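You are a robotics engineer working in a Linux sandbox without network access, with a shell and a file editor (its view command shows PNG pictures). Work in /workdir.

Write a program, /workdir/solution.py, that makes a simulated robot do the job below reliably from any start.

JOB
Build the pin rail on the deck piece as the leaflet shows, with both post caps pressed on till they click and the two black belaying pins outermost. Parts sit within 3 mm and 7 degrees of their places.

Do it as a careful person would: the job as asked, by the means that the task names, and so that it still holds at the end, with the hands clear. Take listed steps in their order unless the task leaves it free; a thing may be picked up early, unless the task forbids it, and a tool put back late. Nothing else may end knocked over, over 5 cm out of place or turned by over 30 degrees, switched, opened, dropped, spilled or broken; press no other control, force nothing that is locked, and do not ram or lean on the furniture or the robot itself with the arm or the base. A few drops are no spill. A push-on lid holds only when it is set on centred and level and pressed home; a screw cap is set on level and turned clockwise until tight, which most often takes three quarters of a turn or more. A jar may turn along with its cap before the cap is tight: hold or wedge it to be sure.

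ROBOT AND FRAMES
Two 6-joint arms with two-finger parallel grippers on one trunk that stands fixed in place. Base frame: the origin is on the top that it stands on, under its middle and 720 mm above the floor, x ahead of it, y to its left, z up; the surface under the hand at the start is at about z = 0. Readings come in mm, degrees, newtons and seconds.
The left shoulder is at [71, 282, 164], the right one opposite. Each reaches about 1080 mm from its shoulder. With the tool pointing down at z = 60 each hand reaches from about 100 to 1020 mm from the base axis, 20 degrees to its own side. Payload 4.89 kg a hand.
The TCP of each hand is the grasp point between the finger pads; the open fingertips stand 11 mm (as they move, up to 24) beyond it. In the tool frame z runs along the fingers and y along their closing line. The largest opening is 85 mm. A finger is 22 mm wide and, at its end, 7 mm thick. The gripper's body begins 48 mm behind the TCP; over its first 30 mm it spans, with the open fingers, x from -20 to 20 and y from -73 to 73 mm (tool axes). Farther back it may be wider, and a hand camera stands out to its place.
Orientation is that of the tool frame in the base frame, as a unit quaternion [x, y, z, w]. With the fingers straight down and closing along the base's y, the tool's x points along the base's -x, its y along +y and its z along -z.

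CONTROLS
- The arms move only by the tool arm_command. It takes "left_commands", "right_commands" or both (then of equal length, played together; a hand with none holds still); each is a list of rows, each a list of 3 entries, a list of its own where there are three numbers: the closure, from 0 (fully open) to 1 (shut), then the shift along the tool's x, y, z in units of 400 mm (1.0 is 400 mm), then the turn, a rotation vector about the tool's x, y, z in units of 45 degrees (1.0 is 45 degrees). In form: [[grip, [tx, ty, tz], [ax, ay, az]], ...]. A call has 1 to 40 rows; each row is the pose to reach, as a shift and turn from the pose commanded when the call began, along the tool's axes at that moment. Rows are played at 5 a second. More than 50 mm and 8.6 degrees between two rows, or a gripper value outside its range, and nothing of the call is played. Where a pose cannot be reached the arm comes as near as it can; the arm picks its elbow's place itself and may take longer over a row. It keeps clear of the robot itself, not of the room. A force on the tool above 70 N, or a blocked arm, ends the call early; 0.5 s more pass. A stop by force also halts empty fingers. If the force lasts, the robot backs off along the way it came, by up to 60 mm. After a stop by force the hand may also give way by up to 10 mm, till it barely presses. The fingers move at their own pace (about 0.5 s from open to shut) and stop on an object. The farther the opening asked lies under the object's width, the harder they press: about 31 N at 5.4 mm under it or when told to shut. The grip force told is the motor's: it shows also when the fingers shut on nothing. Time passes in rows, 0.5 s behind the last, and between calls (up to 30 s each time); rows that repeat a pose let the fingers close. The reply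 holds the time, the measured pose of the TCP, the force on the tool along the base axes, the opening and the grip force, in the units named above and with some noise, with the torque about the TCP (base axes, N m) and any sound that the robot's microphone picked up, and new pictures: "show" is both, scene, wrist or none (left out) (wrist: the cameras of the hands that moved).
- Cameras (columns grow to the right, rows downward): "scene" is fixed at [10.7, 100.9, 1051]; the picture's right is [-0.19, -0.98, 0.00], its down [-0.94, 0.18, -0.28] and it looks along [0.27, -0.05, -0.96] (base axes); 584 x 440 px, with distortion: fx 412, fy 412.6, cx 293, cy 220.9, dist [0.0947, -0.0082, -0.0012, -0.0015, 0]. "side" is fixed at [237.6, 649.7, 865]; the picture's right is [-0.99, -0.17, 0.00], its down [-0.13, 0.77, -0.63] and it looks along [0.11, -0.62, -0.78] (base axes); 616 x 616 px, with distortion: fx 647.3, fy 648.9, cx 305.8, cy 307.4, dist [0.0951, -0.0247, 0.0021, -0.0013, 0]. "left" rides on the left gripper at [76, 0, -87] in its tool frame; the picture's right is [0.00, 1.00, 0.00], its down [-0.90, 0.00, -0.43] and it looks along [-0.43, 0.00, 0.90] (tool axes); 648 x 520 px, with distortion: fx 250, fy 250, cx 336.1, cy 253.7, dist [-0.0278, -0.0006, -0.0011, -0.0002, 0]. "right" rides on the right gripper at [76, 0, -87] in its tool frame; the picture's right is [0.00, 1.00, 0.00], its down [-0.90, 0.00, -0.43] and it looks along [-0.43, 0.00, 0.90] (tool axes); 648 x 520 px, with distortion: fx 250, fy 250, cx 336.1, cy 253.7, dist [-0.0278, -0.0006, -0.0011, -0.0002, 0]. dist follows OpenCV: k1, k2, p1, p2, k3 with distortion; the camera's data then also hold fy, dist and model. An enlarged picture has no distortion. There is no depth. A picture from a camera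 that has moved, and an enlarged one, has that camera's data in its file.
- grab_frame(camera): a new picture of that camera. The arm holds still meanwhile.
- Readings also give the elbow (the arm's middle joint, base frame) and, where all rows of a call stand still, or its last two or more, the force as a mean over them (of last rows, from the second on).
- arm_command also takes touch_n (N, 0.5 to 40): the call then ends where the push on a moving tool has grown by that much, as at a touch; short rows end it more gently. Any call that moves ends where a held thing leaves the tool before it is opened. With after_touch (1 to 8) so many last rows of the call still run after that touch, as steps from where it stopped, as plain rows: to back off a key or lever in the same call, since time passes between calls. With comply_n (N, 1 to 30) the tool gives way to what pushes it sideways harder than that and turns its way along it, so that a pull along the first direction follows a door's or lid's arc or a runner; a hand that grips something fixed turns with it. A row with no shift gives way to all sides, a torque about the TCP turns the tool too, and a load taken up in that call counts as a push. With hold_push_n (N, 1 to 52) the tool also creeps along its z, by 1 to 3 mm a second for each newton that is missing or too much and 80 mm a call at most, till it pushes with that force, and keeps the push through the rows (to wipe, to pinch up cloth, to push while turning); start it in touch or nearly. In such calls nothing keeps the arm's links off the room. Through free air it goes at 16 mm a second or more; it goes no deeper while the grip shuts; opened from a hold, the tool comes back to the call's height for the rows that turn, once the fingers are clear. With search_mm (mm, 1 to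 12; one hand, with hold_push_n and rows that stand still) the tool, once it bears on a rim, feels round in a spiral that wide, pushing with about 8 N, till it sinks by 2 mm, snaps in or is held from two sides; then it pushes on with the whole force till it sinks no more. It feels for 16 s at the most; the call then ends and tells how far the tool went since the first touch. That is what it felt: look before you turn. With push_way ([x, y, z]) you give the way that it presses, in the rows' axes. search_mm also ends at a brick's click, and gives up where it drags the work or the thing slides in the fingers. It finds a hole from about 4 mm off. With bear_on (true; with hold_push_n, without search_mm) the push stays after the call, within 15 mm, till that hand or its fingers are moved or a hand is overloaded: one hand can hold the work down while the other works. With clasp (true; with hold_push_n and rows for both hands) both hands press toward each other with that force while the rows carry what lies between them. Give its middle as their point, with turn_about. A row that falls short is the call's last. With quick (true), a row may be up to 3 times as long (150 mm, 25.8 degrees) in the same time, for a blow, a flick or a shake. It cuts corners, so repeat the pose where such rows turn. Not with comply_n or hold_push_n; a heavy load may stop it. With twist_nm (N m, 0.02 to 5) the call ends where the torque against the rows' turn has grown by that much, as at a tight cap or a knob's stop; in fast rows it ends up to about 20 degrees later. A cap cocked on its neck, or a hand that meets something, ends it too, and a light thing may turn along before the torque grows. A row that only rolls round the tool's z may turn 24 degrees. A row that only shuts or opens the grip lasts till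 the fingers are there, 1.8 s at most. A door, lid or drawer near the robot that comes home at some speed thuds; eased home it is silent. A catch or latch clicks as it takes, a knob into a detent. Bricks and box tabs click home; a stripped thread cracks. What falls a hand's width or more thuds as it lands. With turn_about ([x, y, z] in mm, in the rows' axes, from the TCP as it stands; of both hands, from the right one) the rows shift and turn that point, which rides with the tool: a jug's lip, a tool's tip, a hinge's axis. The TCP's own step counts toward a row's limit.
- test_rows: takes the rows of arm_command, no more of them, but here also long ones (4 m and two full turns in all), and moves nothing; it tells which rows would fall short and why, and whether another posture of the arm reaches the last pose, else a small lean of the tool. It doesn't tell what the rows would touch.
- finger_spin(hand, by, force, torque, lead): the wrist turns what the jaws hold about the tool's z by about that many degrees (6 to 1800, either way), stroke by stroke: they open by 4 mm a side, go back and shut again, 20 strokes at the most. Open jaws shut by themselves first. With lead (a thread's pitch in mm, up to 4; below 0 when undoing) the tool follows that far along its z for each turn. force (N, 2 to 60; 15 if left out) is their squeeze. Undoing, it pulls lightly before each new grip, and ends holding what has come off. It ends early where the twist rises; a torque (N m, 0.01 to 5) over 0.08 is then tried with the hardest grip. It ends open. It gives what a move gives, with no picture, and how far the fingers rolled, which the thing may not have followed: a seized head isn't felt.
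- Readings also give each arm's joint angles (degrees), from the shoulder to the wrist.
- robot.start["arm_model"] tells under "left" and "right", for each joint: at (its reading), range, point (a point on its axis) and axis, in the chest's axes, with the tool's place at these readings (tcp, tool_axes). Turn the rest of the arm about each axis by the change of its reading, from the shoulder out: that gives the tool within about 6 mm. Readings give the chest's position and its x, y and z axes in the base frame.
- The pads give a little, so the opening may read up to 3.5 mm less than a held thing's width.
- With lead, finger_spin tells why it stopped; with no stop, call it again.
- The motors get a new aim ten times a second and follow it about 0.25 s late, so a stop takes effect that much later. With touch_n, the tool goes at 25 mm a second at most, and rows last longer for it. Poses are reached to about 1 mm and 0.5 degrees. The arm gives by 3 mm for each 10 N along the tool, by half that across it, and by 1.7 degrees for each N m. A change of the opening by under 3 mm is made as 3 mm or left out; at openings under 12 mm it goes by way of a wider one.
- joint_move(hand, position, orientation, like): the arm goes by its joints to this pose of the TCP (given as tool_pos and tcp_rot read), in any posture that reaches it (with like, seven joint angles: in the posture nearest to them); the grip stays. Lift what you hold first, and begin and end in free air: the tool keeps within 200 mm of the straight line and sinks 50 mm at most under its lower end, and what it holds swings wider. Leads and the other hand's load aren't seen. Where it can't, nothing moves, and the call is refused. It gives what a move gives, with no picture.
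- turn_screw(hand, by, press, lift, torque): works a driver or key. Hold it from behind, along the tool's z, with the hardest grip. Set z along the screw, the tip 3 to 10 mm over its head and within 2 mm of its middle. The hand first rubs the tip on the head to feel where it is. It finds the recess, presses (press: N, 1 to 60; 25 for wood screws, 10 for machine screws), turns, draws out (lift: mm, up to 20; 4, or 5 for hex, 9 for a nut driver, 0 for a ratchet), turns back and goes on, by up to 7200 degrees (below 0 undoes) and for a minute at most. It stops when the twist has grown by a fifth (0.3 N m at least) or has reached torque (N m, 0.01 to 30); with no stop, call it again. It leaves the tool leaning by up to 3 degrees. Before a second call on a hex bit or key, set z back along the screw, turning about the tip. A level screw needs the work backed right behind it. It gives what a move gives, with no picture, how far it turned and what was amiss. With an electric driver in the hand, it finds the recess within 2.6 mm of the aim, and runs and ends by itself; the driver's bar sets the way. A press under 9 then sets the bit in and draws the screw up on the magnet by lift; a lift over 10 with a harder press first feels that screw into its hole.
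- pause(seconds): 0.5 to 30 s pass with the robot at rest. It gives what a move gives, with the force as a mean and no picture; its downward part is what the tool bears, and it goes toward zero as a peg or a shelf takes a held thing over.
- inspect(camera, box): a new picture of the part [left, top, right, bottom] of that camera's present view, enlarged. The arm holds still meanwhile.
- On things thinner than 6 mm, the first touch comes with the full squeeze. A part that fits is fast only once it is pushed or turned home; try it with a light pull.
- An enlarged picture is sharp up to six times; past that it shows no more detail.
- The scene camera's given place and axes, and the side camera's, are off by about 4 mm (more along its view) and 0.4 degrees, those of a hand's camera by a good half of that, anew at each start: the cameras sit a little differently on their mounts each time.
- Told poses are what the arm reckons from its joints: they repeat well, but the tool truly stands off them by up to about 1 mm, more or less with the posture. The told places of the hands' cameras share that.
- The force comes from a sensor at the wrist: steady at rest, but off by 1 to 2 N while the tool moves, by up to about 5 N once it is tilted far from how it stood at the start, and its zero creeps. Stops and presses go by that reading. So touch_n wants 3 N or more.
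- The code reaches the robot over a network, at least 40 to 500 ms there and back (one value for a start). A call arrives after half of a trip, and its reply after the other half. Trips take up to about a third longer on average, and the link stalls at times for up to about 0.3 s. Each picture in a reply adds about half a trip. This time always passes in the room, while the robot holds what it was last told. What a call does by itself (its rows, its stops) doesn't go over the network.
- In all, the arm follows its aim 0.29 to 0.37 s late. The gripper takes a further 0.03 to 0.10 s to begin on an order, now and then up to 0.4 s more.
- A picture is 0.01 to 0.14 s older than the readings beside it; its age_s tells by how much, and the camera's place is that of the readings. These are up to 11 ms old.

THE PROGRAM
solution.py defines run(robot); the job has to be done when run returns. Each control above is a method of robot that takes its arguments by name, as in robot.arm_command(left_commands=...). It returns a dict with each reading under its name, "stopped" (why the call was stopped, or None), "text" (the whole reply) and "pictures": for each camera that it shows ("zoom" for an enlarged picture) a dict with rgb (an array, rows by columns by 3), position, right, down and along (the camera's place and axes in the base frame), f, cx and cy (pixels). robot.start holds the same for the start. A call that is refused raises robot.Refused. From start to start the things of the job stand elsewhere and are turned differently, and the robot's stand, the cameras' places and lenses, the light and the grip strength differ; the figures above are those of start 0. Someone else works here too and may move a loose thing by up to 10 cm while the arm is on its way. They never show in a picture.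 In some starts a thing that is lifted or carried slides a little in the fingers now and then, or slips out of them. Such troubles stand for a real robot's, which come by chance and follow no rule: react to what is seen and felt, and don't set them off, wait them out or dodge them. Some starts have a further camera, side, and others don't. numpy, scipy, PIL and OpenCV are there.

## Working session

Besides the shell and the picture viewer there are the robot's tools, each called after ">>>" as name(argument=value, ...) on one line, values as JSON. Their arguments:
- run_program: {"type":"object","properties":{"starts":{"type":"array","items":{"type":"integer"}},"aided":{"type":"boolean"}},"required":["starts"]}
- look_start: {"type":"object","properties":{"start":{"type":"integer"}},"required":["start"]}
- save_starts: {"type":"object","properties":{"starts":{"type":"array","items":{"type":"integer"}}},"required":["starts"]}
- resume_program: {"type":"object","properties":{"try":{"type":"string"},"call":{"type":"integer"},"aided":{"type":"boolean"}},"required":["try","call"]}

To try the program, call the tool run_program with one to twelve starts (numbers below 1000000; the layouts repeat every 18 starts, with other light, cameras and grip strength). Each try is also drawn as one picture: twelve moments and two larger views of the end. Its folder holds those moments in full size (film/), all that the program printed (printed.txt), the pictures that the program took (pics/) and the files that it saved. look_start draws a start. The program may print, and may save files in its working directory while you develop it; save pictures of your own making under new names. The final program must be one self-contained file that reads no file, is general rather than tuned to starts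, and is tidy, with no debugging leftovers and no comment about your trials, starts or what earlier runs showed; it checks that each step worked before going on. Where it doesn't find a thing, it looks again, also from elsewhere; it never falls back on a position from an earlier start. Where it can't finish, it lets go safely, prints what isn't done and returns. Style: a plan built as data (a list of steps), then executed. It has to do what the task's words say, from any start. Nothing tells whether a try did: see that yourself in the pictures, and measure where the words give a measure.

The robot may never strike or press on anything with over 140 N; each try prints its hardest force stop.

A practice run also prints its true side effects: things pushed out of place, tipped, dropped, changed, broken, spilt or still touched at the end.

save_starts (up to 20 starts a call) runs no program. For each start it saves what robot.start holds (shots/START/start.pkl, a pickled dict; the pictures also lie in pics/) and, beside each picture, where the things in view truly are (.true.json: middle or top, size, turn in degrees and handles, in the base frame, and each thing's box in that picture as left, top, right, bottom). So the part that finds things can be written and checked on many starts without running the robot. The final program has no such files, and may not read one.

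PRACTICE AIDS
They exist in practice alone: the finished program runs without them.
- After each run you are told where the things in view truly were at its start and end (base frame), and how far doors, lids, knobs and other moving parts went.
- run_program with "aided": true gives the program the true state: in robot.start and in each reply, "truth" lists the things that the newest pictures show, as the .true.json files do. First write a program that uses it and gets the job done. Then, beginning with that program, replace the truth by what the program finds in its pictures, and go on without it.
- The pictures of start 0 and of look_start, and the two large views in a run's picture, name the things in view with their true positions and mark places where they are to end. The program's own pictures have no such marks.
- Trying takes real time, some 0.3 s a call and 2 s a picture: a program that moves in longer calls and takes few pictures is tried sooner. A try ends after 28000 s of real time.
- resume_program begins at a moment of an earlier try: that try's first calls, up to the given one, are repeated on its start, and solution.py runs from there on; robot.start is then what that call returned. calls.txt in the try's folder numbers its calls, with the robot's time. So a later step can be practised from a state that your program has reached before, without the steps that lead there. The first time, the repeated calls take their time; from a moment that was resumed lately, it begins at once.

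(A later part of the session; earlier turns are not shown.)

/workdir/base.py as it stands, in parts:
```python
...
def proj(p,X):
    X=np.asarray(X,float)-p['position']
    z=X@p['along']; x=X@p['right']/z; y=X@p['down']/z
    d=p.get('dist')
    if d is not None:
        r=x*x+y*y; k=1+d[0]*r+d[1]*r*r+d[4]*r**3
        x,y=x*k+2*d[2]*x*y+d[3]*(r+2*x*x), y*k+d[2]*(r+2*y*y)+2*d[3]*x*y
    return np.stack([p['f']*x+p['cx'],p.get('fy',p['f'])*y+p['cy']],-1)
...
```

View /workdir/tmp/m0.png

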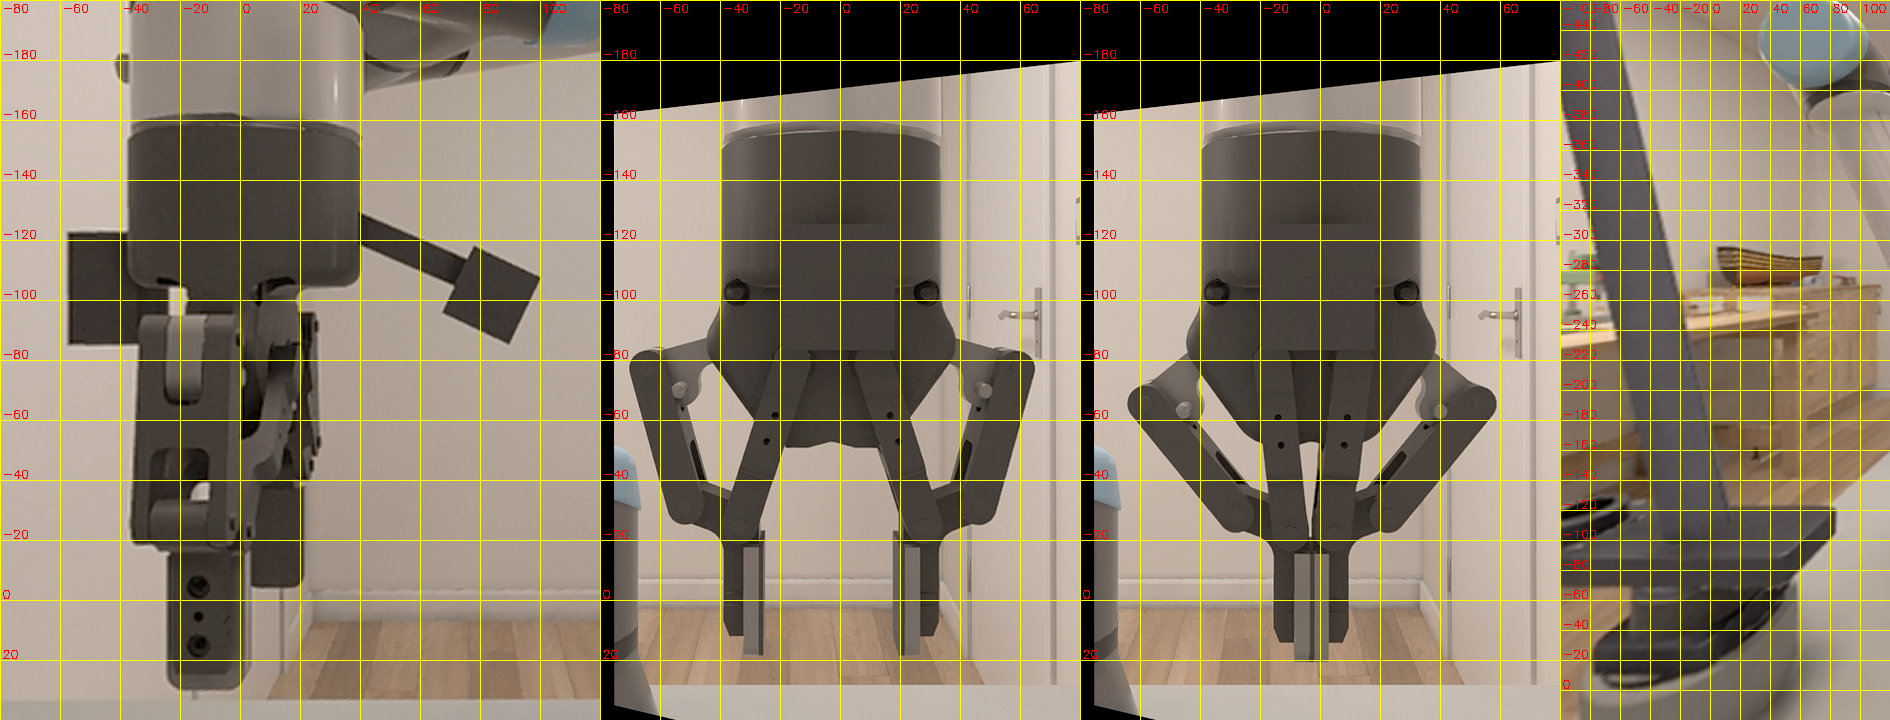

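```bash
cd /workdir; mkdir -p src
cat > src/a_geometry.py <<'EOF'
"""Builds the pin rail: two posts, the rail, two pressed-on caps and six belaying pins.

The parts are known by shape and colour. Their outlines are fitted to the pictures of
the hand cameras, and every move is checked against the model of the bench that results.
Lengths are in mm and angles in degrees; a pose is a 4 x 4 matrix in the base frame.
"""
from collections import namedtuple
from functools import lru_cache
from itertools import product

import cv2
import numpy as np
from numpy.linalg import inv, norm
from scipy.spatial import ConvexHull
from scipy.spatial.transform import Rotation

# ---------------------------------------------------------------- geometry

UP = np.array([0.0, 0.0, 1.0])


def shift(x=0.0, y=0.0, z=0.0):
    pose = np.eye(4)
    pose[:3, 3] = x, y, z
    return pose


def turn(x=0.0, y=0.0, z=0.0):
    """The pose that turns by a rotation vector."""
    pose = np.eye(4)
    pose[:3, :3] = cv2.Rodrigues(np.radians([x, y, z]))[0]
    return pose


def turn_of(pose):
    return Rotation.from_matrix(pose[:3, :3]).as_rotvec(degrees=True)


def carry(pose, points):
    return np.asarray(points) @ pose[:3, :3].T + pose[:3, 3]


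def placed(pose, point):
    """The same orientation at another point."""
    return shift(*(point - pose[:3, 3])) @ pose


def nudged(pose, frame, step):
    """The pose after a shift (step[:3]) and a turn (step[3:]) in the axes of a frame."""
    return frame @ shift(*step[:3]) @ turn(*step[3:]) @ inv(frame) @ pose


def unit(vectors):
    return vectors / (norm(vectors, axis=-1, keepdims=True) + 1e-12)


def dot(a, b):
    return (a * b).sum(-1)


def angle(a, b):
    return np.degrees(np.arccos(np.clip(unit(a) @ unit(b), -1, 1)))


def swing(a, b):
    """The smallest turn that takes direction a to direction b."""
    return turn(*unit(np.cross(a, b)) * angle(a, b))


def box(xs, ys, zs):
    return np.array(list(product(xs, ys, zs)), float)


def square(half, z):
    return np.array([[half, half, z], [-half, half, z], [-half, -half, z], [half, -half, z]], float)


def circle(radius, z, sides=24):
    arc = np.arange(sides) * 2 * np.pi / sides
    return np.stack([radius * np.cos(arc), radius * np.sin(arc), np.full(sides, float(z))], 1)


def lathe(ring, profile):
    """Convex pieces between the rings of a profile of (radius, z) pairs."""
    return [np.vstack([ring(*a), ring(*b)]) for a, b in zip(profile, profile[1:])]


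def swept(points, offsets):
    return (points[:, None] + np.asarray(offsets, float)).reshape(-1, 3)


class Solid:
    """A union of convex pieces of one colour, with sample points along its edges.

    Holes are rings of points, anticlockwise as seen from outside, drawn on a face.
    """

    def __init__(self, pieces, colour=None, spacing=1.5, holes=()):
        self.pieces, self.colour = pieces, colour
        self.corners = np.vstack(pieces)
        self.splits = np.cumsum([len(piece) for piece in pieces])[:-1]
        self.low, self.high = self.corners.min(0), self.corners.max(0)
        planes, edges = [], []
        for piece in pieces:
            hull = ConvexHull(piece)
            normals = hull.equations[:, :3]
            planes.append(np.unique(hull.equations.round(5), axis=0))
            for face, k in product(range(len(normals)), range(3)):
                other = hull.neighbors[face, k]
                if face < other and normals[face] @ normals[other] < 0.9999:
                    a, b = piece[np.delete(hull.simplices[face], k)]
                    edges.append((a, b, normals[face], normals[other], False))
        for ring in holes:
            normal = unit(np.cross(ring[1] - ring[0], ring[2] - ring[1]))
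            for a, b in zip(ring, np.roll(ring, -1, 0)):
                edges.append((a, b, normal, unit(np.cross(normal, b - a)), True))
        self.planes = np.vstack(planes)
        self.firsts = np.cumsum([0] + [len(group) for group in planes[:-1]])
        samples = []
        for a, b, one, two, rim in edges:
            count = int(np.ceil(norm(b - a) / (1.5 if rim else spacing)))
            samples += [(a + (b - a) * (k + 0.5) / count, unit(b - a), one, two, rim)
                        for k in range(count)]
        self.points, self.tangents, self.one, self.two, self.rim = map(np.array, zip(*samples))

    def distance(self, points, reach):
        """The distance of each point from the solid, negative inside, and at most reach."""
        result = np.full(len(points), float(reach))
        near = ((points > self.low - reach) & (points < self.high + reach)).all(1)
        if near.any():
            heights = points[near] @ self.planes[:, :3].T + self.planes[:, 3]
            result[near] = np.maximum.reduceat(heights, self.firsts, 1).min(1)
        return np.minimum(result, reach)

    def entry(self, eye, points):
        """The share of the way from the eye to each point at which the solid is entered."""
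        slopes = (points - eye) @ self.planes[:, :3].T + 1e-12
        shares = -(self.planes[:, :3] @ eye + self.planes[:, 3]) / slopes
        first = np.maximum.reduceat(np.where(slopes < 0, shares, -np.inf), self.firsts, 1)
        last = np.minimum.reduceat(np.where(slopes > 0, shares, np.inf), self.firsts, 1)
        return np.where((first < last) & (first > 0), first, np.inf).min(1)

    def outline(self, eye):
        """Points on the outline and on the rims of holes, and the way out at each."""
        rays = unit(self.points - eye)
        one, two = dot(self.one, rays), dot(self.two, rays)
        keep = np.where(self.rim, one < -0.3, one * two < 0)
        points, rim = self.points[keep], self.rim[keep]
        out = unit(np.cross(self.tangents[keep], rays[keep]))
        out *= np.sign(dot(out, self.two[keep] + self.one[keep] * ~rim[:, None]))[:, None]
        free = rim | np.isinf(self.entry(eye, points + 0.1 * out))
        return points[free], out[free], rim[free]


class Body:
    """Solids at a pose."""

    def __init__(self, solids, pose=None):
        self.solids, self.pose = solids, pose
        self.corners = np.vstack([solid.corners for solid in solids])
        self.middle = (self.corners.min(0) + self.corners.max(0)) / 2
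        self.radius = norm(self.corners - self.middle, axis=1).max()

    @property
    def centre(self):
        return carry(self.pose, self.middle)

    def at(self, pose):
        return Body(self.solids, pose)

    def distance(self, points, reach):
        local = carry(inv(self.pose), points)
        return np.min([solid.distance(local, reach) for solid in self.solids], 0)

    def hides(self, eye, points):
        back = inv(self.pose)
        eye, points = carry(back, eye), carry(back, points)
        return np.min([solid.entry(eye, points) for solid in self.solids], 0) < 0.99

    def meets(self, other, margin):
        """Whether two bodies come nearer to each other than the margin."""
        mine, theirs = carry(self.pose, self.corners), carry(other.pose, other.corners)
        if max((mine.min(0) - theirs.max(0)).max(), (theirs.min(0) - mine.max(0)).max()) > margin:
            return False
        for a, b in ((self, other), (other, self)):
            points = np.vstack([a.corners] + [solid.points for solid in a.solids])
            if b.distance(carry(a.pose, points), margin).min() < margin:
                return True
        return False


EOF
cat > src/b_models.py <<'EOF'
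# ---------------------------------------------------------------- the kit and the robot

BOARD_TOP = 9.0
DECK_TOP = 35.0
MORTISES = (-104, 104)
PIN_HOLES = (-70, -42, -14, 14, 42, 70)
POST_HOLDERS = [(50, 175), (50, 230)]
PIN_HOLDERS = list(product((-75, -10, 55), (-175, -230)))


def block(half, low, high, bevel=0.5):
    """A square block with eased edges."""
    inner = (bevel - half, half - bevel)
    return swept(box(inner, inner, (low + bevel, high - bevel)),
                 np.vstack([np.eye(3), -np.eye(3)]) * bevel)


def rail_solid():
    """The rail lies along z; its holes run along x."""
    faces = [turn(y=90), turn(y=-90)]
    bar = carry(faces[0], swept(box((-117, 117), (-10, 10), (-7, 7)), circle(3, 0, 12)))
    holes = [square(7.2, 7) + (at, 0, 0) for at in MORTISES]
    holes += [circle(3.3, 7, 16) + (at, 0, 0) for at in PIN_HOLES]
    return Solid([bar], "brown", 3, [carry(face, ring) for face in faces for ring in holes])


BOARD = [Solid([box((-125, 125), (-260, 260), (-0.5, 0))], "blue", 8),
         Solid([box((-125, 125), (-260, 260), (-9, -0.5))]
               + [swept(square(13, 0), [(x, y, 0), (x, y, 12)]) for x, y in POST_HOLDERS]
               + [swept(square(10, 0), [(x, y, 0), (x, y, 22)]) for x, y in PIN_HOLDERS], None, 5)]
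DECK = [Solid([box((-35, 35), (-125, 125), (-16, 0))], "tan", 3,
              [square(7.2, 0) + (0, at, 0) for at in MORTISES]),
        Solid([box((-35, 35), (-125, 125), (-26, -16))], None, 5)]
POST = [Solid(lathe(square, [(5.5, 0), (6.5, 1.5), (6.5, 15)])
              + [block(11, 15, 35), block(11, 70, 80)]
              + lathe(circle, [(10.5, 35), (7, 39), (10.5, 50), (7, 66), (10, 70)])
              + lathe(square, [(6.5, 80), (6.5, 92), (5.5, 93.5)]), "red"),
        Solid(lathe(circle, [(3, 93.5), (3, 100.5), (1.8, 102)]), "brass", 0.8)]
RAIL = [rail_solid()]
CAP = [Solid(lathe(circle, [(10, 0), (10, 11), (6, 15), (8, 18), (6.5, 22), (1, 24)]), "brass")]
PIN = lathe(circle, [(1.5, 0), (3, 3), (3, 31)]) + lathe(
    circle, [(5.3, 31), (5.3, 33), (3.8, 37), (6, 54), (4.7, 59), (1, 61)])

BENCH = [Solid([box((-300, 1000), (-900, 900), (-40, 0))], None, 200)]
TRUNK = [Solid(lathe(circle, [(52, 0), (52, 80)])
               + [box((-100, 78), (-32, 32), (75, 115)),
                  swept(square(22, 0), [(-12, 0, 110), (-130, 0, 620)])], None, 8)]
SHEET = np.array([[-96, -210, 3], [-96, 210, 3], [93, 210, 265], [93, -210, 265]], float)
LEAFLET = [Solid([np.vstack([SHEET, box((-96, 97), (-210, 210), (0,))])], None, 10)]

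OPEN = 85.0


def fingertip(gap):
    """How far the fingertips stand beyond the TCP at an opening."""
    return np.sqrt(57.15 ** 2 - (gap / 2 - 5.2) ** 2) - 32.8


def pads(gap):
    """The two finger plates as they look, with their rounded tips."""
    tip, rounding = fingertip(gap), carry(turn(x=90), circle(5, 0))
    faces = (gap / 2, gap / 2 + 6.5)
    plate = np.vstack([swept(box((-6, 6), faces, (tip - 5,)), rounding),
                       box((-11, 11), faces, (tip - 37.5,))])
    return [Solid([plate, plate * (1, -1, 1)], "finger", 1.0)]


@lru_cache(maxsize=None)
def gripper(gap):
    """The room that the hand takes up: the finger plates, and the rest."""
    tip, y = fingertip(gap), gap / 2
    plate = box((-11, 11), (y, y + 7), (tip - 38, tip))
    finger = [box((-9, 9), (y + 6, y + 14), (tip - 40, tip - 5)),
              np.vstack([box((-20, 20), (y, y + 14), (tip - 37,)),
                         box((-20, 20), (y + 31,), (tip - 42,)),
                         box((-20, 20), (6, 62 + y / 4), (tip - 84, tip - 102))])]
    rest = [box((-20, 20), (-20, 20), (-85, -48)), box((-58, 0), (-19, 19), (-124, -83)),
            np.vstack([circle(40, -78, 12), circle(40, -170, 12)]),
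            box((38, 101), (-17, 17), (-130, -85))]
    return [Solid([plate, plate * (1, -1, 1)], None, 2.5),
            Solid(finger + [piece * (1, -1, 1) for piece in finger] + rest, None, 5)]


EOF
cat > tmp/col.py <<'EOF'
import sys; sys.path.insert(0,'/workdir')
from base import *
import json
np.set_printoptions(precision=2,suppress=True,linewidth=200)
def c(p,X,w=2):
    u,v=proj(p,X).round().astype(int)
    H,W=p['rgb'].shape[:2]
    if not(w<=u<W-w and w<=v<H-w): return np.zeros(3)
    m=np.median(p['rgb'][v-w:v+w+1,u-w:u+w+1].reshape(-1,3),0)+4.
    return np.array([np.log(m[0]/m[1]),np.log(m[1]/m[2]),m[1]])
import glob
for s in(4,9,14,17):
  for n in('004_left','006_left','020_right','022_right'):
    p=pickle.load(open(f'runs/005_start{s}/{n}.pkl','rb'))
    T={t['name']:np.array(t['centre']) for t in p['truth']}; d=T['deck piece']
    print(s,n,'deck',c(p,d+[0,0,13]),'board',c(p,d+[-45,-140,-13]),'table',c(p,d+[-140,-160,-22]),'rail',c(p,T['pin rail']+[0,0,7],1))
p=pickle.load(open(f'runs/005_start4/005_zleftdeck.pkl','rb')); print({k:v for k,v in p.items() if k not in('rgb','read','truth')})
EOF
python3 tmp/col.py
```

```text
4 004_left deck [  0.29   0.37 126.  ] board [-0.07 -0.03 58.  ] table [  0.09   0.1  126.  ] rail [ 0.48  0.33 53.  ]
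4 006_left deck [  0.3    0.37 125.  ] board [-0.07 -0.03 61.  ] table [0. 0. 0.] rail [0. 0. 0.]
4 020_right deck [  0.29   0.36 144.  ] board [-0.06 -0.05 72.  ] table [  0.11   0.11 132.  ] rail [ 0.5   0.37 55.  ]
4 022_right deck [  0.29   0.36 145.  ] board [-0.06 -0.04 74.  ] table [0. 0. 0.] rail [0. 0. 0.]
9 004_left deck [  0.28   0.42 137.  ] board [-0.09  0.02 61.  ] table [  0.08   0.15 138.  ] rail [ 0.45  0.32 66.  ]
9 006_left deck [  0.28   0.41 143.  ] board [-0.09  0.03 67.  ] table [0. 0. 0.] rail [0. 0. 0.]
9 020_right deck [  0.24   0.41 141.  ] board [-0.12 -0.01 69.  ] table [  0.07   0.14 130.  ] rail [ 0.43  0.35 57.  ]
9 022_right deck [  0.24   0.41 147.  ] board [-0.11 -0.03 68.  ] table [0. 0. 0.] rail [0. 0. 0.]
14 004_left deck [  0.25   0.3  195.  ] board [-0.06 -0.07 87.  ] table [  0.08   0.08 173.  ] rail [ 0.46  0.26 86.  ]
14 006_left deck [  0.26   0.31 182.  ] board [-0.06 -0.07 85.  ] table [0. 0. 0.] rail [0. 0. 0.]
14 020_right deck [  0.23   0.32 191.  ] board [-0.11 -0.07 96.  ] table [  0.05   0.09 181.  ] rail [ 0.45  0.28 82.  ]
14 022_right deck [  0.23   0.32 200.  ] board [ -0.1   -0.07 102.  ] table [0. 0. 0.] rail [0. 0. 0.]
17 004_left deck [  0.27   0.37 154.  ] board [-0.08 -0.03 75.  ] table [  0.08   0.1  162.  ] rail [ 0.53  0.43 63.  ]
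17 006_left deck [  0.27   0.37 162.  ] board [-0.06 -0.04 81.  ] table [0. 0. 0.] rail [0. 0. 0.]
17 020_right deck [  0.37   0.41 144.  ] board [ 0.03 -0.01 69.  ] table [  0.19   0.15 130.  ] rail [ 0.65  0.5  53.  ]
17 022_right deck [  0.37   0.4  149.  ] board [ 0.03  0.   70.  ] table [0. 0. 0.] rail [0. 0. 0.]
{'position': array([317.6,   0.2, 290.1]), 'right': array([ 0.,  1., -0.]), 'down': array([ 1.  , -0.  ,  0.01]), 'along': array([ 0.01, -0.  , -1.  ]), 'f': 455.2, 'cx': 324.0, 'cy': 241.4, 'age_s': 0.115}
```

```bash
cd /workdir; cat > src/c_vision.py <<'EOF'
# ---------------------------------------------------------------- seeing

# A colour is a test on log(red / green), log(green / blue) and brightness beside the deck's.
COLOURS = {
    "blue": lambda u, v, light: u + 0.5 * v < -0.07,
    "tan": lambda u, v, light: (u > 0.1) & (u < 0.4) & (v > 0.2) & (v < 0.6) & (light > 0.35),
    "red": lambda u, v, light: (u > 0.4) & (u > 2.1 * v),
    "brown": lambda u, v, light: (u > 0.27) & (u > 0.95 * v + 0.03) & (u < 3.2 * v),
    "brass": lambda u, v, light: (v > 1.6 * u + 0.24) | (v > np.maximum(0.62, 1.4 * u)),
    "yellow": lambda u, v, light: (v > 0.42) & (v > 1.5 * u + 0.14) & (v < 1.0) & (u > 0.05),
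    "black": lambda u, v, light: ((light < 0.33) & (u > -0.06) & (u < 0.33)
                                  & (v < 0.5 * u + 0.01)) | (light < 0.08),
    "finger": lambda u, v, light: (light < 0.7) & (abs(u - 0.07) < 0.14) & (v < 0.2),
}
BOARD_HUE = np.array([-0.15, -0.09])
DECK_HUE = np.array([0.21, 0.31])

Palette = namedtuple("Palette", "board gain light")
Freedom = namedtuple("Freedom", "frame spread")


def hues(rgb):
    logs = np.log(rgb + 4.0)
    return logs[..., :2] - logs[..., 1:]


def camera_pose(picture):
    pose = shift(*picture["position"])
    axes = np.transpose([picture[key] for key in ("right", "down", "along")])
    pose[:3, :3] = Rotation.from_matrix(axes).as_matrix()
    return pose


def lens_matrix(picture):
    return np.array([[picture["f"], 0, picture["cx"] - 0.5],
                     [0, picture.get("fy", picture["f"]), picture["cy"] - 0.5], [0, 0, 1]])


class View:
    """A picture without distortion, its camera, and the bodies that may block its sight."""

    def __init__(self, picture, source, mount=np.eye(4), palette=None, blockers=()):
        self.source, self.palette, self.blockers = source, palette, list(blockers)
        self.pose = camera_pose(picture) @ mount
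        self.lens = lens_matrix(picture)
        rgb = np.float32(picture["rgb"])
        if picture.get("dist") is not None:
            rgb = cv2.undistort(rgb, self.lens, np.asarray(picture["dist"], float))
        self.rgb = cv2.GaussianBlur(rgb, (0, 0), 0.8)
        self.tones = np.log(self.rgb + 25)
        self.size = np.array(rgb.shape[1::-1])
        self.masks = {}

    @property
    def eye(self):
        return self.pose[:3, 3]

    def pixels(self, points):
        seen = (points - self.eye) @ self.pose[:3, :3] @ self.lens.T
        return seen[..., :2] / np.maximum(seen[..., 2:], 1.0)

    def rays(self, pixels):
        return np.insert(np.float64(pixels), 2, 1, -1) @ inv(self.lens).T @ self.pose[:3, :3].T

    def on_level(self, pixels, height):
        rays = self.rays(pixels)
        return self.eye + rays * (height - self.eye[2]) / np.minimum(rays[..., 2:], -1e-3)

    def grain(self, points):
        """The width of a pixel at each point."""
        return np.maximum((points - self.eye) @ self.pose[:3, 2], 1.0) / self.lens[0, 0]

    def sample(self, image, points):
        pixels = np.float32(self.pixels(points))
        return cv2.remap(image, pixels, None, cv2.INTER_LINEAR, borderMode=cv2.BORDER_REPLICATE)

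    def shows(self, points, body=None):
        """Which points lie in the picture with nothing but the given body before them."""
        pixels = self.pixels(points)
        shown = ((pixels > 4) & (pixels < self.size - 5)).all(1)
        for blocker in self.blockers:
            if blocker is not body and shown.any():
                rays = unit(points - self.eye)
                near = shown & (norm(np.cross(rays, blocker.centre - self.eye), axis=1)
                                < blocker.radius)
                if near.any():
                    shown[near] = ~blocker.hides(self.eye, points[near])
        return shown

    def mask(self, colour):
        if colour not in self.masks:
            hue = (hues(self.rgb) - self.palette.board) * self.palette.gain + BOARD_HUE
            light = self.rgb[..., 1] / self.palette.light
            self.masks[colour] = np.float32(COLOURS[colour](hue[..., 0], hue[..., 1], light))
        return self.masks[colour]

    def silhouette(self, solids, pose, shrink=1):
        canvas = np.zeros(self.size[::-1] // shrink, np.uint8)
        for solid in solids:
            corners = carry(pose, solid.corners)
            pixels = np.int32(np.clip((self.pixels(corners) + 0.5) / shrink - 0.5, -3e3, 3e3) * 16)
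            ahead = np.split((corners - self.eye) @ self.pose[:3, 2] > 1, solid.splits)
            for piece, seen in zip(np.split(pixels, solid.splits), ahead):
                if seen.all():
                    cv2.fillConvexPoly(canvas, cv2.convexHull(piece), 1, cv2.LINE_8, 4)
        return canvas


def find_edges(view, body, solid, reach):
    """Outline points of a solid, the way out at each, and how far out the picture has its edge.

    The distance is NaN where the picture shows no edge within reach.
    """
    points, out, rim = solid.outline(carry(inv(body.pose), view.eye))
    points, out = carry(body.pose, points), out @ body.pose[:3, :3].T
    keep = view.shows(points + 0.5 * out + 0.02 * (view.eye - points), body) & ~(rim & (reach > 1.5))
    others = [other for other in body.solids if other is not solid]
    if others and keep.any():
        keep[keep] = ~Body(others, body.pose).hides(view.eye, (points + 0.3 * out)[keep])
    points, out, rim = points[keep], out[keep], rim[keep]
    if len(points) == 0:
        return points, out, np.zeros(0)
    grain = view.grain(points)
    count = int(np.clip(reach / np.median(grain), 3, 30)) + 3
    ticks = np.arange(-count, count + 1)
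    pitch = np.maximum(grain, reach / 30)
    line = points[:, None] + (pitch[:, None] * ticks)[..., None] * out[:, None]
    tones = view.sample(view.tones, line)
    member = view.sample(view.mask(solid.colour), line)
    strength = norm(np.gradient(tones, axis=1), axis=2)
    before, after = np.roll(strength, 1, 1), np.roll(strength, -1, 1)
    inside = (np.roll(member, 2, 1) + np.roll(member, 3, 1)) / 2
    outside = (np.roll(member, -2, 1) + np.roll(member, -3, 1)) / 2 * ~rim[:, None]
    merit = (np.minimum(strength, 0.12) * (0.15 + inside) * (1.3 - outside)
             * np.exp(-(ticks / count) ** 2) * (abs(ticks) <= count - 3)
             * ((strength >= before) & (strength > after) & (strength > 0.04)))
    best = np.arange(len(points)), merit.argmax(1)
    peak = (after - before)[best] / (2 * (2 * strength - before - after)[best] + 1e-9)
    return points, out, np.where(merit[best] > 0, (ticks[best[1]] + peak) * pitch, np.nan)


def levers(frame, points, out):
    """How far each point moves along its direction for a step in a frame."""
    moments = np.radians(np.cross(points - frame[:3, 3], out))
    return np.hstack([out @ frame[:3, :3], moments @ frame[:3, :3]])


def fit(sights, free, play=None, reaches=(4, 3, 1.5, 1, 0.5, 0.5)):
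    """Moves bodies until their outlines lie on the edges in the pictures.

    Sights are (view, body) pairs. Free tells for a body in which frame and how far it may
    be off; play tells the same for the cameras. Returns for each body the share of its
    visible outline that lies on an edge.
    """
    views = {view: view.pose for view, _ in sights}
    starts = {body: body.pose for body in free}
    spreads = {body: freedom.spread for body, freedom in free.items()}
    if play is not None:
        spreads.update({view.source: play for view in views})
    slot = {key: slice(6 * k, 6 * k + 6) for k, key in enumerate(spreads)}
    stiffness = 1 / np.concatenate(list(spreads.values())) ** 2.0
    state = np.zeros(len(stiffness))
    for reach in reaches:
        rows, gaps, grains, owners = [], [], [], []
        for view, body in sights:
            for solid in (solid for solid in body.solids if solid.colour):
                points, out, gap = find_edges(view, body, solid, reach)
                row = np.zeros((len(points), len(state)))
                if body in slot:
                    row[:, slot[body]] = levers(free[body].frame, points, out)
                if view.source in slot:
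                    row[:, slot[view.source]] = -levers(view.pose, points, out)
                rows.append(row)
                gaps.append(gap)
                grains.append(view.grain(points))
                owners += [body] * len(points)
        rows, gaps = np.vstack(rows), np.concatenate(gaps)
        noise = np.hypot(0.12, 0.5 * np.concatenate(grains))
        found, gaps = np.isfinite(gaps), np.nan_to_num(gaps)
        step = np.zeros(len(state))
        for slack in (1, 0.5, 0.25, 0.1, 0.1):
            misses = (gaps - rows @ step) / np.maximum(noise, slack * reach)
            weighted = rows.T * found / (1 + misses ** 2) / (2 * noise) ** 2
            step = np.linalg.solve(weighted @ rows + np.diag(stiffness),
                                   weighted @ gaps - stiffness * state)
        state += step
        for body, start in starts.items():
            body.pose = nudged(start, free[body].frame, state[slot[body]])
        for view, start in views.items():
            if view.source in slot:
                view.pose = nudged(start, start, state[slot[view.source]])
    agree = found & (abs(gaps - rows @ step) < 2.5 * noise)
    owned = {body: np.array([owner is body for owner in owners], bool) for _, body in sights}
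    return {body: agree[mine].sum() / max(mine.sum(), 15) for body, mine in owned.items()}


EOF
cat > dev.py <<'EOF'
import pickle, glob, sys, time
def load_src(names='abc'):
    g={}
    for f in sorted(glob.glob('/workdir/src/*.py')):
        if f.split('/')[-1][0] in names: exec(compile(open(f).read(),f,'exec'),g)
    return g
def overlay(g,view,bodies,reach=0.5):
    import numpy as np, cv2
    im=np.uint8(255*(np.clip(view.rgb,0,255)/255)**.75)[...,::-1].copy()
    for b in bodies:
        for s in b.solids:
            if not s.colour: continue
            p,o,d=g['find_edges'](view,b,s,reach)
            if not len(p): continue
            tol=2.5*np.hypot(.12,.5*view.grain(p))
            for q,e,t in zip(view.pixels(p),d,tol):
                cv2.circle(im,(int(q[0]*16),int(q[1]*16)),14,(0,255,0) if abs(e)<t else (255,0,255),-1,cv2.LINE_AA,4)
    return im
def sheet(ims,out,cols=3):
    import numpy as np, cv2
    h=max(i.shape[0] for i in ims); w=max(i.shape[1] for i in ims)
    W=np.zeros((h*((len(ims)+cols-1)//cols),w*cols,3),np.uint8)
    for k,i in enumerate(ims): W[h*(k//cols):h*(k//cols)+i.shape[0],w*(k%cols):w*(k%cols)+i.shape[1]]=i
    if W.shape[1]>1950: W=cv2.resize(W,None,fx=1950/W.shape[1],fy=1950/W.shape[1],interpolation=cv2.INTER_AREA)
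    cv2.imwrite(out,W)
EOF
cat > tmp/cal.py <<'EOF'
import sys; sys.path.insert(0,'/workdir')
from dev import *
g=load_src(); globals().update(g)
np.set_printoptions(precision=2,suppress=True,linewidth=200)
def tool(p,h):
    T=shift(*p['read'][h+'_tool_pos']); T[:3,:3]=Rotation.from_quat(p['read'][h+'_tcp_rot']).as_matrix(); return T
def palette(v,d):
    a=np.median(v.sample(v.rgb,(d+box(range(-25,26,5),range(-80,81,10),(0,)))[None])[0],0)
    b=np.median(v.sample(v.rgb,(d+box(range(-70,-45,5),range(-80,81,10),(-26,)))[None])[0],0)
    return Palette(hues(b),norm(DECK_HUE-BOARD_HUE)/norm(hues(a)-hues(b)),a[1])
if __name__=='__main__':
  out={}; ims=[]
  for s in(4,9,14,17):
    for h in('left','right'):
        ps=[pickle.load(open(f,'rb')) for f in sorted(glob.glob(f'runs/005_start{s}/*z{h}deck.pkl'))]
        d=[np.array(t['centre']) for t in ps[0]['truth'] if t['name']=='deck piece'][0]+[0,0,13]
        vs=[View(p,h,blockers=[Body(gripper(85),tool(p,h))]) for p in ps]
        pal=palette(vs[0],d)
        for v in vs: v.palette=pal
        deck=Body(DECK,shift(*d)); t=time.time()
        q=fit([(v,deck) for v in vs],{deck:Freedom(deck.pose,[3,3,3,.3,.3,.5])},[5,5,5,1,1,1],(6,4,2,1,.5,.5))
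        D=inv(camera_pose(ps[0]))@vs[0].pose
        M=np.mean([inv(tool(p,h))@camera_pose(p) for p in ps],0)
        print(s,h,round(q[deck],2),round(time.time()-t,1),'deck',deck.pose[:3,3]-d,turn_of(deck.pose),'D',D[:3,3],turn_of(D),'M',M[:3,3],np.degrees(np.arcsin(M[0,2])))
        r=[]
        for v in vs:
            b=deck.at(deck.pose); fit([(v,b)],{b:Freedom(b.pose,[3,3,3,.001,.001,.5])},None,(1,.5,.5)); r.append(b.pose[:3,3]-deck.pose[:3,3])
        print('     per view',np.array(r).ravel())
        out[s,h]=(D,M,pal)
        if s==4: ims+=[overlay(g,v,[deck]) for v in vs[:3]]
  pickle.dump(out,open('tmp/cal.pkl','wb'))
EOF
python3 tmp/cal.py
```

```text
4 left 1.0 0.1 deck [ 0.18  0.04 -0.26] [-0.11 -0.1   0.12] D [-0.37  1.9  -0.8 ] [-0.12 -0.01  0.02] M [ 75.65   0.13 -86.31] -25.496985314291184
     per view [-0.16  0.05 -0.07 -0.04  0.04  0.04 -0.02  0.33  1.06  0.05 -0.18  0.64 -0.   -0.07 -0.07  0.04 -0.03 -0.12]
4 right 0.98 0.1 deck [-0.15  0.12  0.29] [-0.12 -0.16  0.03] D [-3.13  2.03  3.04] [0.04 0.05 0.02] M [ 75.74   0.22 -87.46] -25.5258175996915
     per view [-0.19 -0.04  0.12 -0.11 -0.04  0.04  0.02 -0.03  0.36  0.01  0.05  0.54  0.11  0.61 -0.5   0.23  0.01  0.08]
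9 left 1.0 0.1 deck [-0.21 -0.37  0.22] [-0.15 -0.3  -0.03] D [-1.09 -0.69 -2.17] [-0.23 -0.13  0.11] M [ 75.58  -0.01 -86.47] -25.475941232050268
     per view [-0.11 -0.03  0.07 -0.04 -0.03 -0.08 -0.1   0.38  0.75 -0.04 -0.35  0.56  0.17 -0.07 -0.3   0.03  0.11 -0.05]
9 right 0.99 0.1 deck [ 0.5 -0.1  1. ] [-0.04 -0.35 -0.13] D [ 1.08 -1.11  3.4 ] [-0.    0.23  0.11] M [ 75.82   0.11 -87.3 ] -25.468086081925353
     per view [-0.15 -0.04 -0.2  -0.12  0.02 -0.17 -0.03 -0.22  0.52 -0.04  0.51  1.05  0.45 -0.07 -0.62 -0.06  0.27 -0.19]
14 left 1.0 0.1 deck [ 0.09 -0.39 -0.33] [-0.07 -0.21 -0.04] D [-1.07 -1.45  3.79] [0.06 0.1  0.15] M [ 75.51  -0.01 -86.37] -25.5226613990225
     per view [ 0.01 -0.02  0.08 -0.03 -0.01 -0.06 -0.05  0.15  0.16 -0.05 -0.35  0.38  0.21 -0.08 -0.23 -0.05  0.12 -0.14]
14 right 1.0 0.1 deck [ 0.46 -0.43  0.97] [-0.11 -0.03  0.05] D [-0.43  0.9   0.78] [-0.   -0.03  0.04] M [ 75.55   0.06 -87.41] -25.516323414785994
     per view [-0.13 -0.07 -0.05 -0.05 -0.03  0.   -0.   -0.36  0.97  0.01  0.11  1.12  0.11  0.25 -0.63  0.09  0.13  0.04]
17 left 1.0 0.1 deck [ 0.24  0.11 -0.19] [-0.01 -0.34  0.04] D [ 0.07 -0.19 -3.  ] [0.15 0.11 0.03] M [ 75.62   0.07 -86.34] -25.468227499439802
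     per view [-0.11  0.06 -0.09 -0.11 -0.01 -0.03  0.01  0.25  0.62 -0.03  0.04  0.44  0.23 -0.21 -0.45  0.07 -0.14 -0.03]
17 right 0.98 0.1 deck [0.25 0.12 1.27] [-0.04 -0.21 -0.1 ] D [-1.12  1.56 -0.28] [-0.21 -0.05 -0.02] M [ 75.97   0.26 -87.31] -25.519004357587313
     per view [-0.18 -0.01  0.01 -0.09 -0.03 -0.21 -0.12 -0.79  1.36 -0.13  0.89  1.49  0.1   0.31 -0.19  0.21 -0.09  0.04]
```

```bash
cd /workdir; cat > tmp/ecc.py <<'EOF'
from cal import *
for run in('005_start9','005_start17','003_start6'):
  fs=sorted(glob.glob(f'runs/{run}/*.pkl')); full=None
  for f in fs[:26]:
    p=pickle.load(open(f,'rb'))
    if '_z' not in f: full=p; continue
    if full is None: continue
    a=View(full,'a'); z=View(p,'z')
    H=z.lens@inv(a.lens)
    w=cv2.warpAffine(a.rgb.mean(2),H[:2],(648,520),flags=cv2.INTER_CUBIC); k=H[0,0]
    zz=cv2.GaussianBlur(z.rgb.mean(2),(0,0),.9*k)
    c,W=cv2.findTransformECC(w,zz,np.eye(2,3,dtype=np.float32),cv2.MOTION_AFFINE,(3,100,1e-7),None,1)
    print(f[5:],round(k,2),p['cx'],p['cy'],round(c,4),'scale %',(np.diag(W)-1)*100,'centre shift px',W@[324,260,1]-[324,260], p['position']-full['position'])
EOF
python3 tmp/ecc.py
```

```text
005_start9/001_zleftfingers.pkl 2.31 324.0 75.8 0.998 scale % [-0.1  -0.09] centre shift px [0.17 0.  ] [0. 0. 0.]
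005_start9/002_zleftfinger.pkl 4.21 -142.9 -68.6 0.9971 scale % [0.29 0.23] centre shift px [-0.49 -0.17] [0. 0. 0.]
005_start9/003_zleftfinger.pkl 4.21 796.0 -68.7 0.998 scale % [0.4  0.22] centre shift px [ 0.34 -0.04] [0. 0. 0.]
005_start9/005_zleftdeck.pkl 1.82 324.0 241.4 0.9977 scale % [-0.06 -0.02] centre shift px [0.03 0.12] [-0.1  0.   0. ]
005_start9/007_zleftdeck.pkl 1.86 323.9 490.6 0.9573 scale % [-0.03  0.09] centre shift px [0.07 0.04] [0. 0. 0.]
005_start9/009_zleftdeck.pkl 1.8 303.0 444.4 0.9944 scale % [0.08 0.07] centre shift px [-0.04  0.1 ] [0. 0. 0.]
005_start9/011_zleftdeck.pkl 1.8 346.8 444.3 0.9954 scale % [0.06 0.06] centre shift px [-0.11  0.16] [0.  0.  0.1]
005_start9/013_zleftdeck.pkl 1.81 335.3 388.6 0.9969 scale % [-0.    0.18] centre shift px [0.04 0.2 ] [0. 0. 0.]
005_start9/015_zleftdeck.pkl 1.81 323.9 407.3 0.9984 scale % [-0.08  0.1 ] centre shift px [0.07 0.36] [0. 0. 0.]
005_start9/017_zrightfingers.pkl 2.31 324.0 73.4 0.9985 scale % [-0.08 -0.01] centre shift px [-0.15  0.04] [-0.1  0.   0. ]
005_start9/018_zrightfinger.pkl 4.21 -143.1 -73.0 0.9973 scale % [0.12 0.1 ] centre shift px [-0.85 -0.2 ] [0. 0. 0.]
005_start9/019_zrightfinger.pkl 4.21 796.0 -73.0 0.9943 scale % [-0.42  1.  ] centre shift px [ 0.27 -0.01] [-0.1  0.   0. ]
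005_start9/021_zrightdeck.pkl 1.82 324.0 241.4 0.9982 scale % [-0.07 -0.06] centre shift px [0.05 0.08] [ 0.   0.  -0.1]
005_start9/023_zrightdeck.pkl 1.85 322.0 488.9 0.9608 scale % [-0.06  0.07] centre shift px [0.03 0.08] [0. 0. 0.]
005_start9/025_zrightdeck.pkl 1.8 344.8 442.6 0.9962 scale % [0.07 0.04] centre shift px [0.02 0.13] [0. 0. 0.]
005_start17/001_zleftfingers.pkl 2.31 324.0 75.8 0.9986 scale % [-0.05  0.11] centre shift px [0.12 0.09] [0. 0. 0.]
005_start17/002_zleftfinger.pkl 4.21 -147.4 -73.0 0.999 scale % [0.29 0.37] centre shift px [-0.23  0.07] [0. 0. 0.]
005_start17/003_zleftfinger.pkl 4.21 796.0 -68.7 0.9976 scale % [0.38 0.07] centre shift px [-0.08  0.36] [0. 0. 0.]
005_start17/005_zleftdeck.pkl 1.82 325.9 241.5 0.9968 scale % [-0.04  0.07] centre shift px [-0.12  0.13] [0. 0. 0.]
005_start17/007_zleftdeck.pkl 1.86 323.9 490.6 0.9317 scale % [-0.05 -0.06] centre shift px [0.06 0.17] [0. 0. 0.]
005_start17/009_zleftdeck.pkl 1.79 303.0 446.2 0.9956 scale % [0.04 0.06] centre shift px [0.1 0.2] [0. 0. 0.]
005_start17/011_zleftdeck.pkl 1.8 346.8 444.3 0.9971 scale % [0.02 0.05] centre shift px [-0.06  0.32] [0. 0. 0.]
005_start17/013_zleftdeck.pkl 1.81 335.3 390.5 0.9971 scale % [0.01 0.14] centre shift px [0.01 0.25] [-0.1  0.  -0.1]
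005_start17/015_zleftdeck.pkl 1.81 323.9 411.0 0.9974 scale % [-0.03 -0.02] centre shift px [-0.02  0.16] [-0.1  0.   0.1]
005_start17/017_zrightfingers.pkl 2.31 328.8 78.0 0.9977 scale % [-0.14  0.01] centre shift px [-0.1  -0.15] [0.  0.  0.1]
005_start17/018_zrightfinger.pkl 4.21 -134.8 -68.7 0.9974 scale % [0.44 0.22] centre shift px [-0.58  0.15] [0. 0. 0.]
005_start17/019_zrightfinger.pkl 4.21 800.2 -68.7 0.9961 scale % [0.4  0.25] centre shift px [ 0.18 -0.16] [0. 0. 0.]
005_start17/021_zrightdeck.pkl 1.82 325.9 239.6 0.9978 scale % [-0.09 -0.11] centre shift px [0.02 0.03] [0. 0. 0.]
005_start17/023_zrightdeck.pkl 1.85 325.8 488.9 0.95 scale % [-0.09 -0.  ] centre shift px [0.08 0.09] [0. 0. 0.]
005_start17/025_zrightdeck.pkl 1.79 346.8 448.0 0.9977 scale % [ 0.03 -0.04] centre shift px [-0.01  0.51] [0. 0. 0.]
003_start6/006_zleftdeck.pkl 1.82 324.0 224.5 0.9967 scale % [-0.05  0.14] centre shift px [-0.02  0.  ] [-0.1  0.   0. ]
003_start6/007_zlefthole.pkl 5.71 -193.9 153.2 0.997 scale % [-0.56 -0.43] centre shift px [-0.31 -0.85] [-0.1  0.   0. ]
003_start6/008_zleftposts.pkl 4.11 -503.4 -76.4 0.9977 scale % [ 0.04 -0.07] centre shift px [-0.58 -0.28] [-0.1  0.   0. ]
003_start6/010_zleftposts.pkl 3.69 327.9 232.2 0.993 scale % [-0.15  0.32] centre shift px [-0.22  0.24] [ 0.  -0.1  0. ]
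003_start6/012_zrightrail.pkl 2.14 324.0 322.1 0.9944 scale % [0.01 0.16] centre shift px [-0.03 -0.07] [ 0.1 -0.1  0. ]
003_start6/013_zrightrail.pkl 5.58 324.1 1134.5 0.9947 scale % [1.54 0.19] centre shift px [-0.49 -0.74] [ 0.1 -0.1  0. ]
003_start6/014_zrightpin.pkl 5.66 -203.0 -98.3 0.9934 scale % [-0.08  1.18] centre shift px [0.21 0.37] [ 0.1 -0.1  0. ]
```

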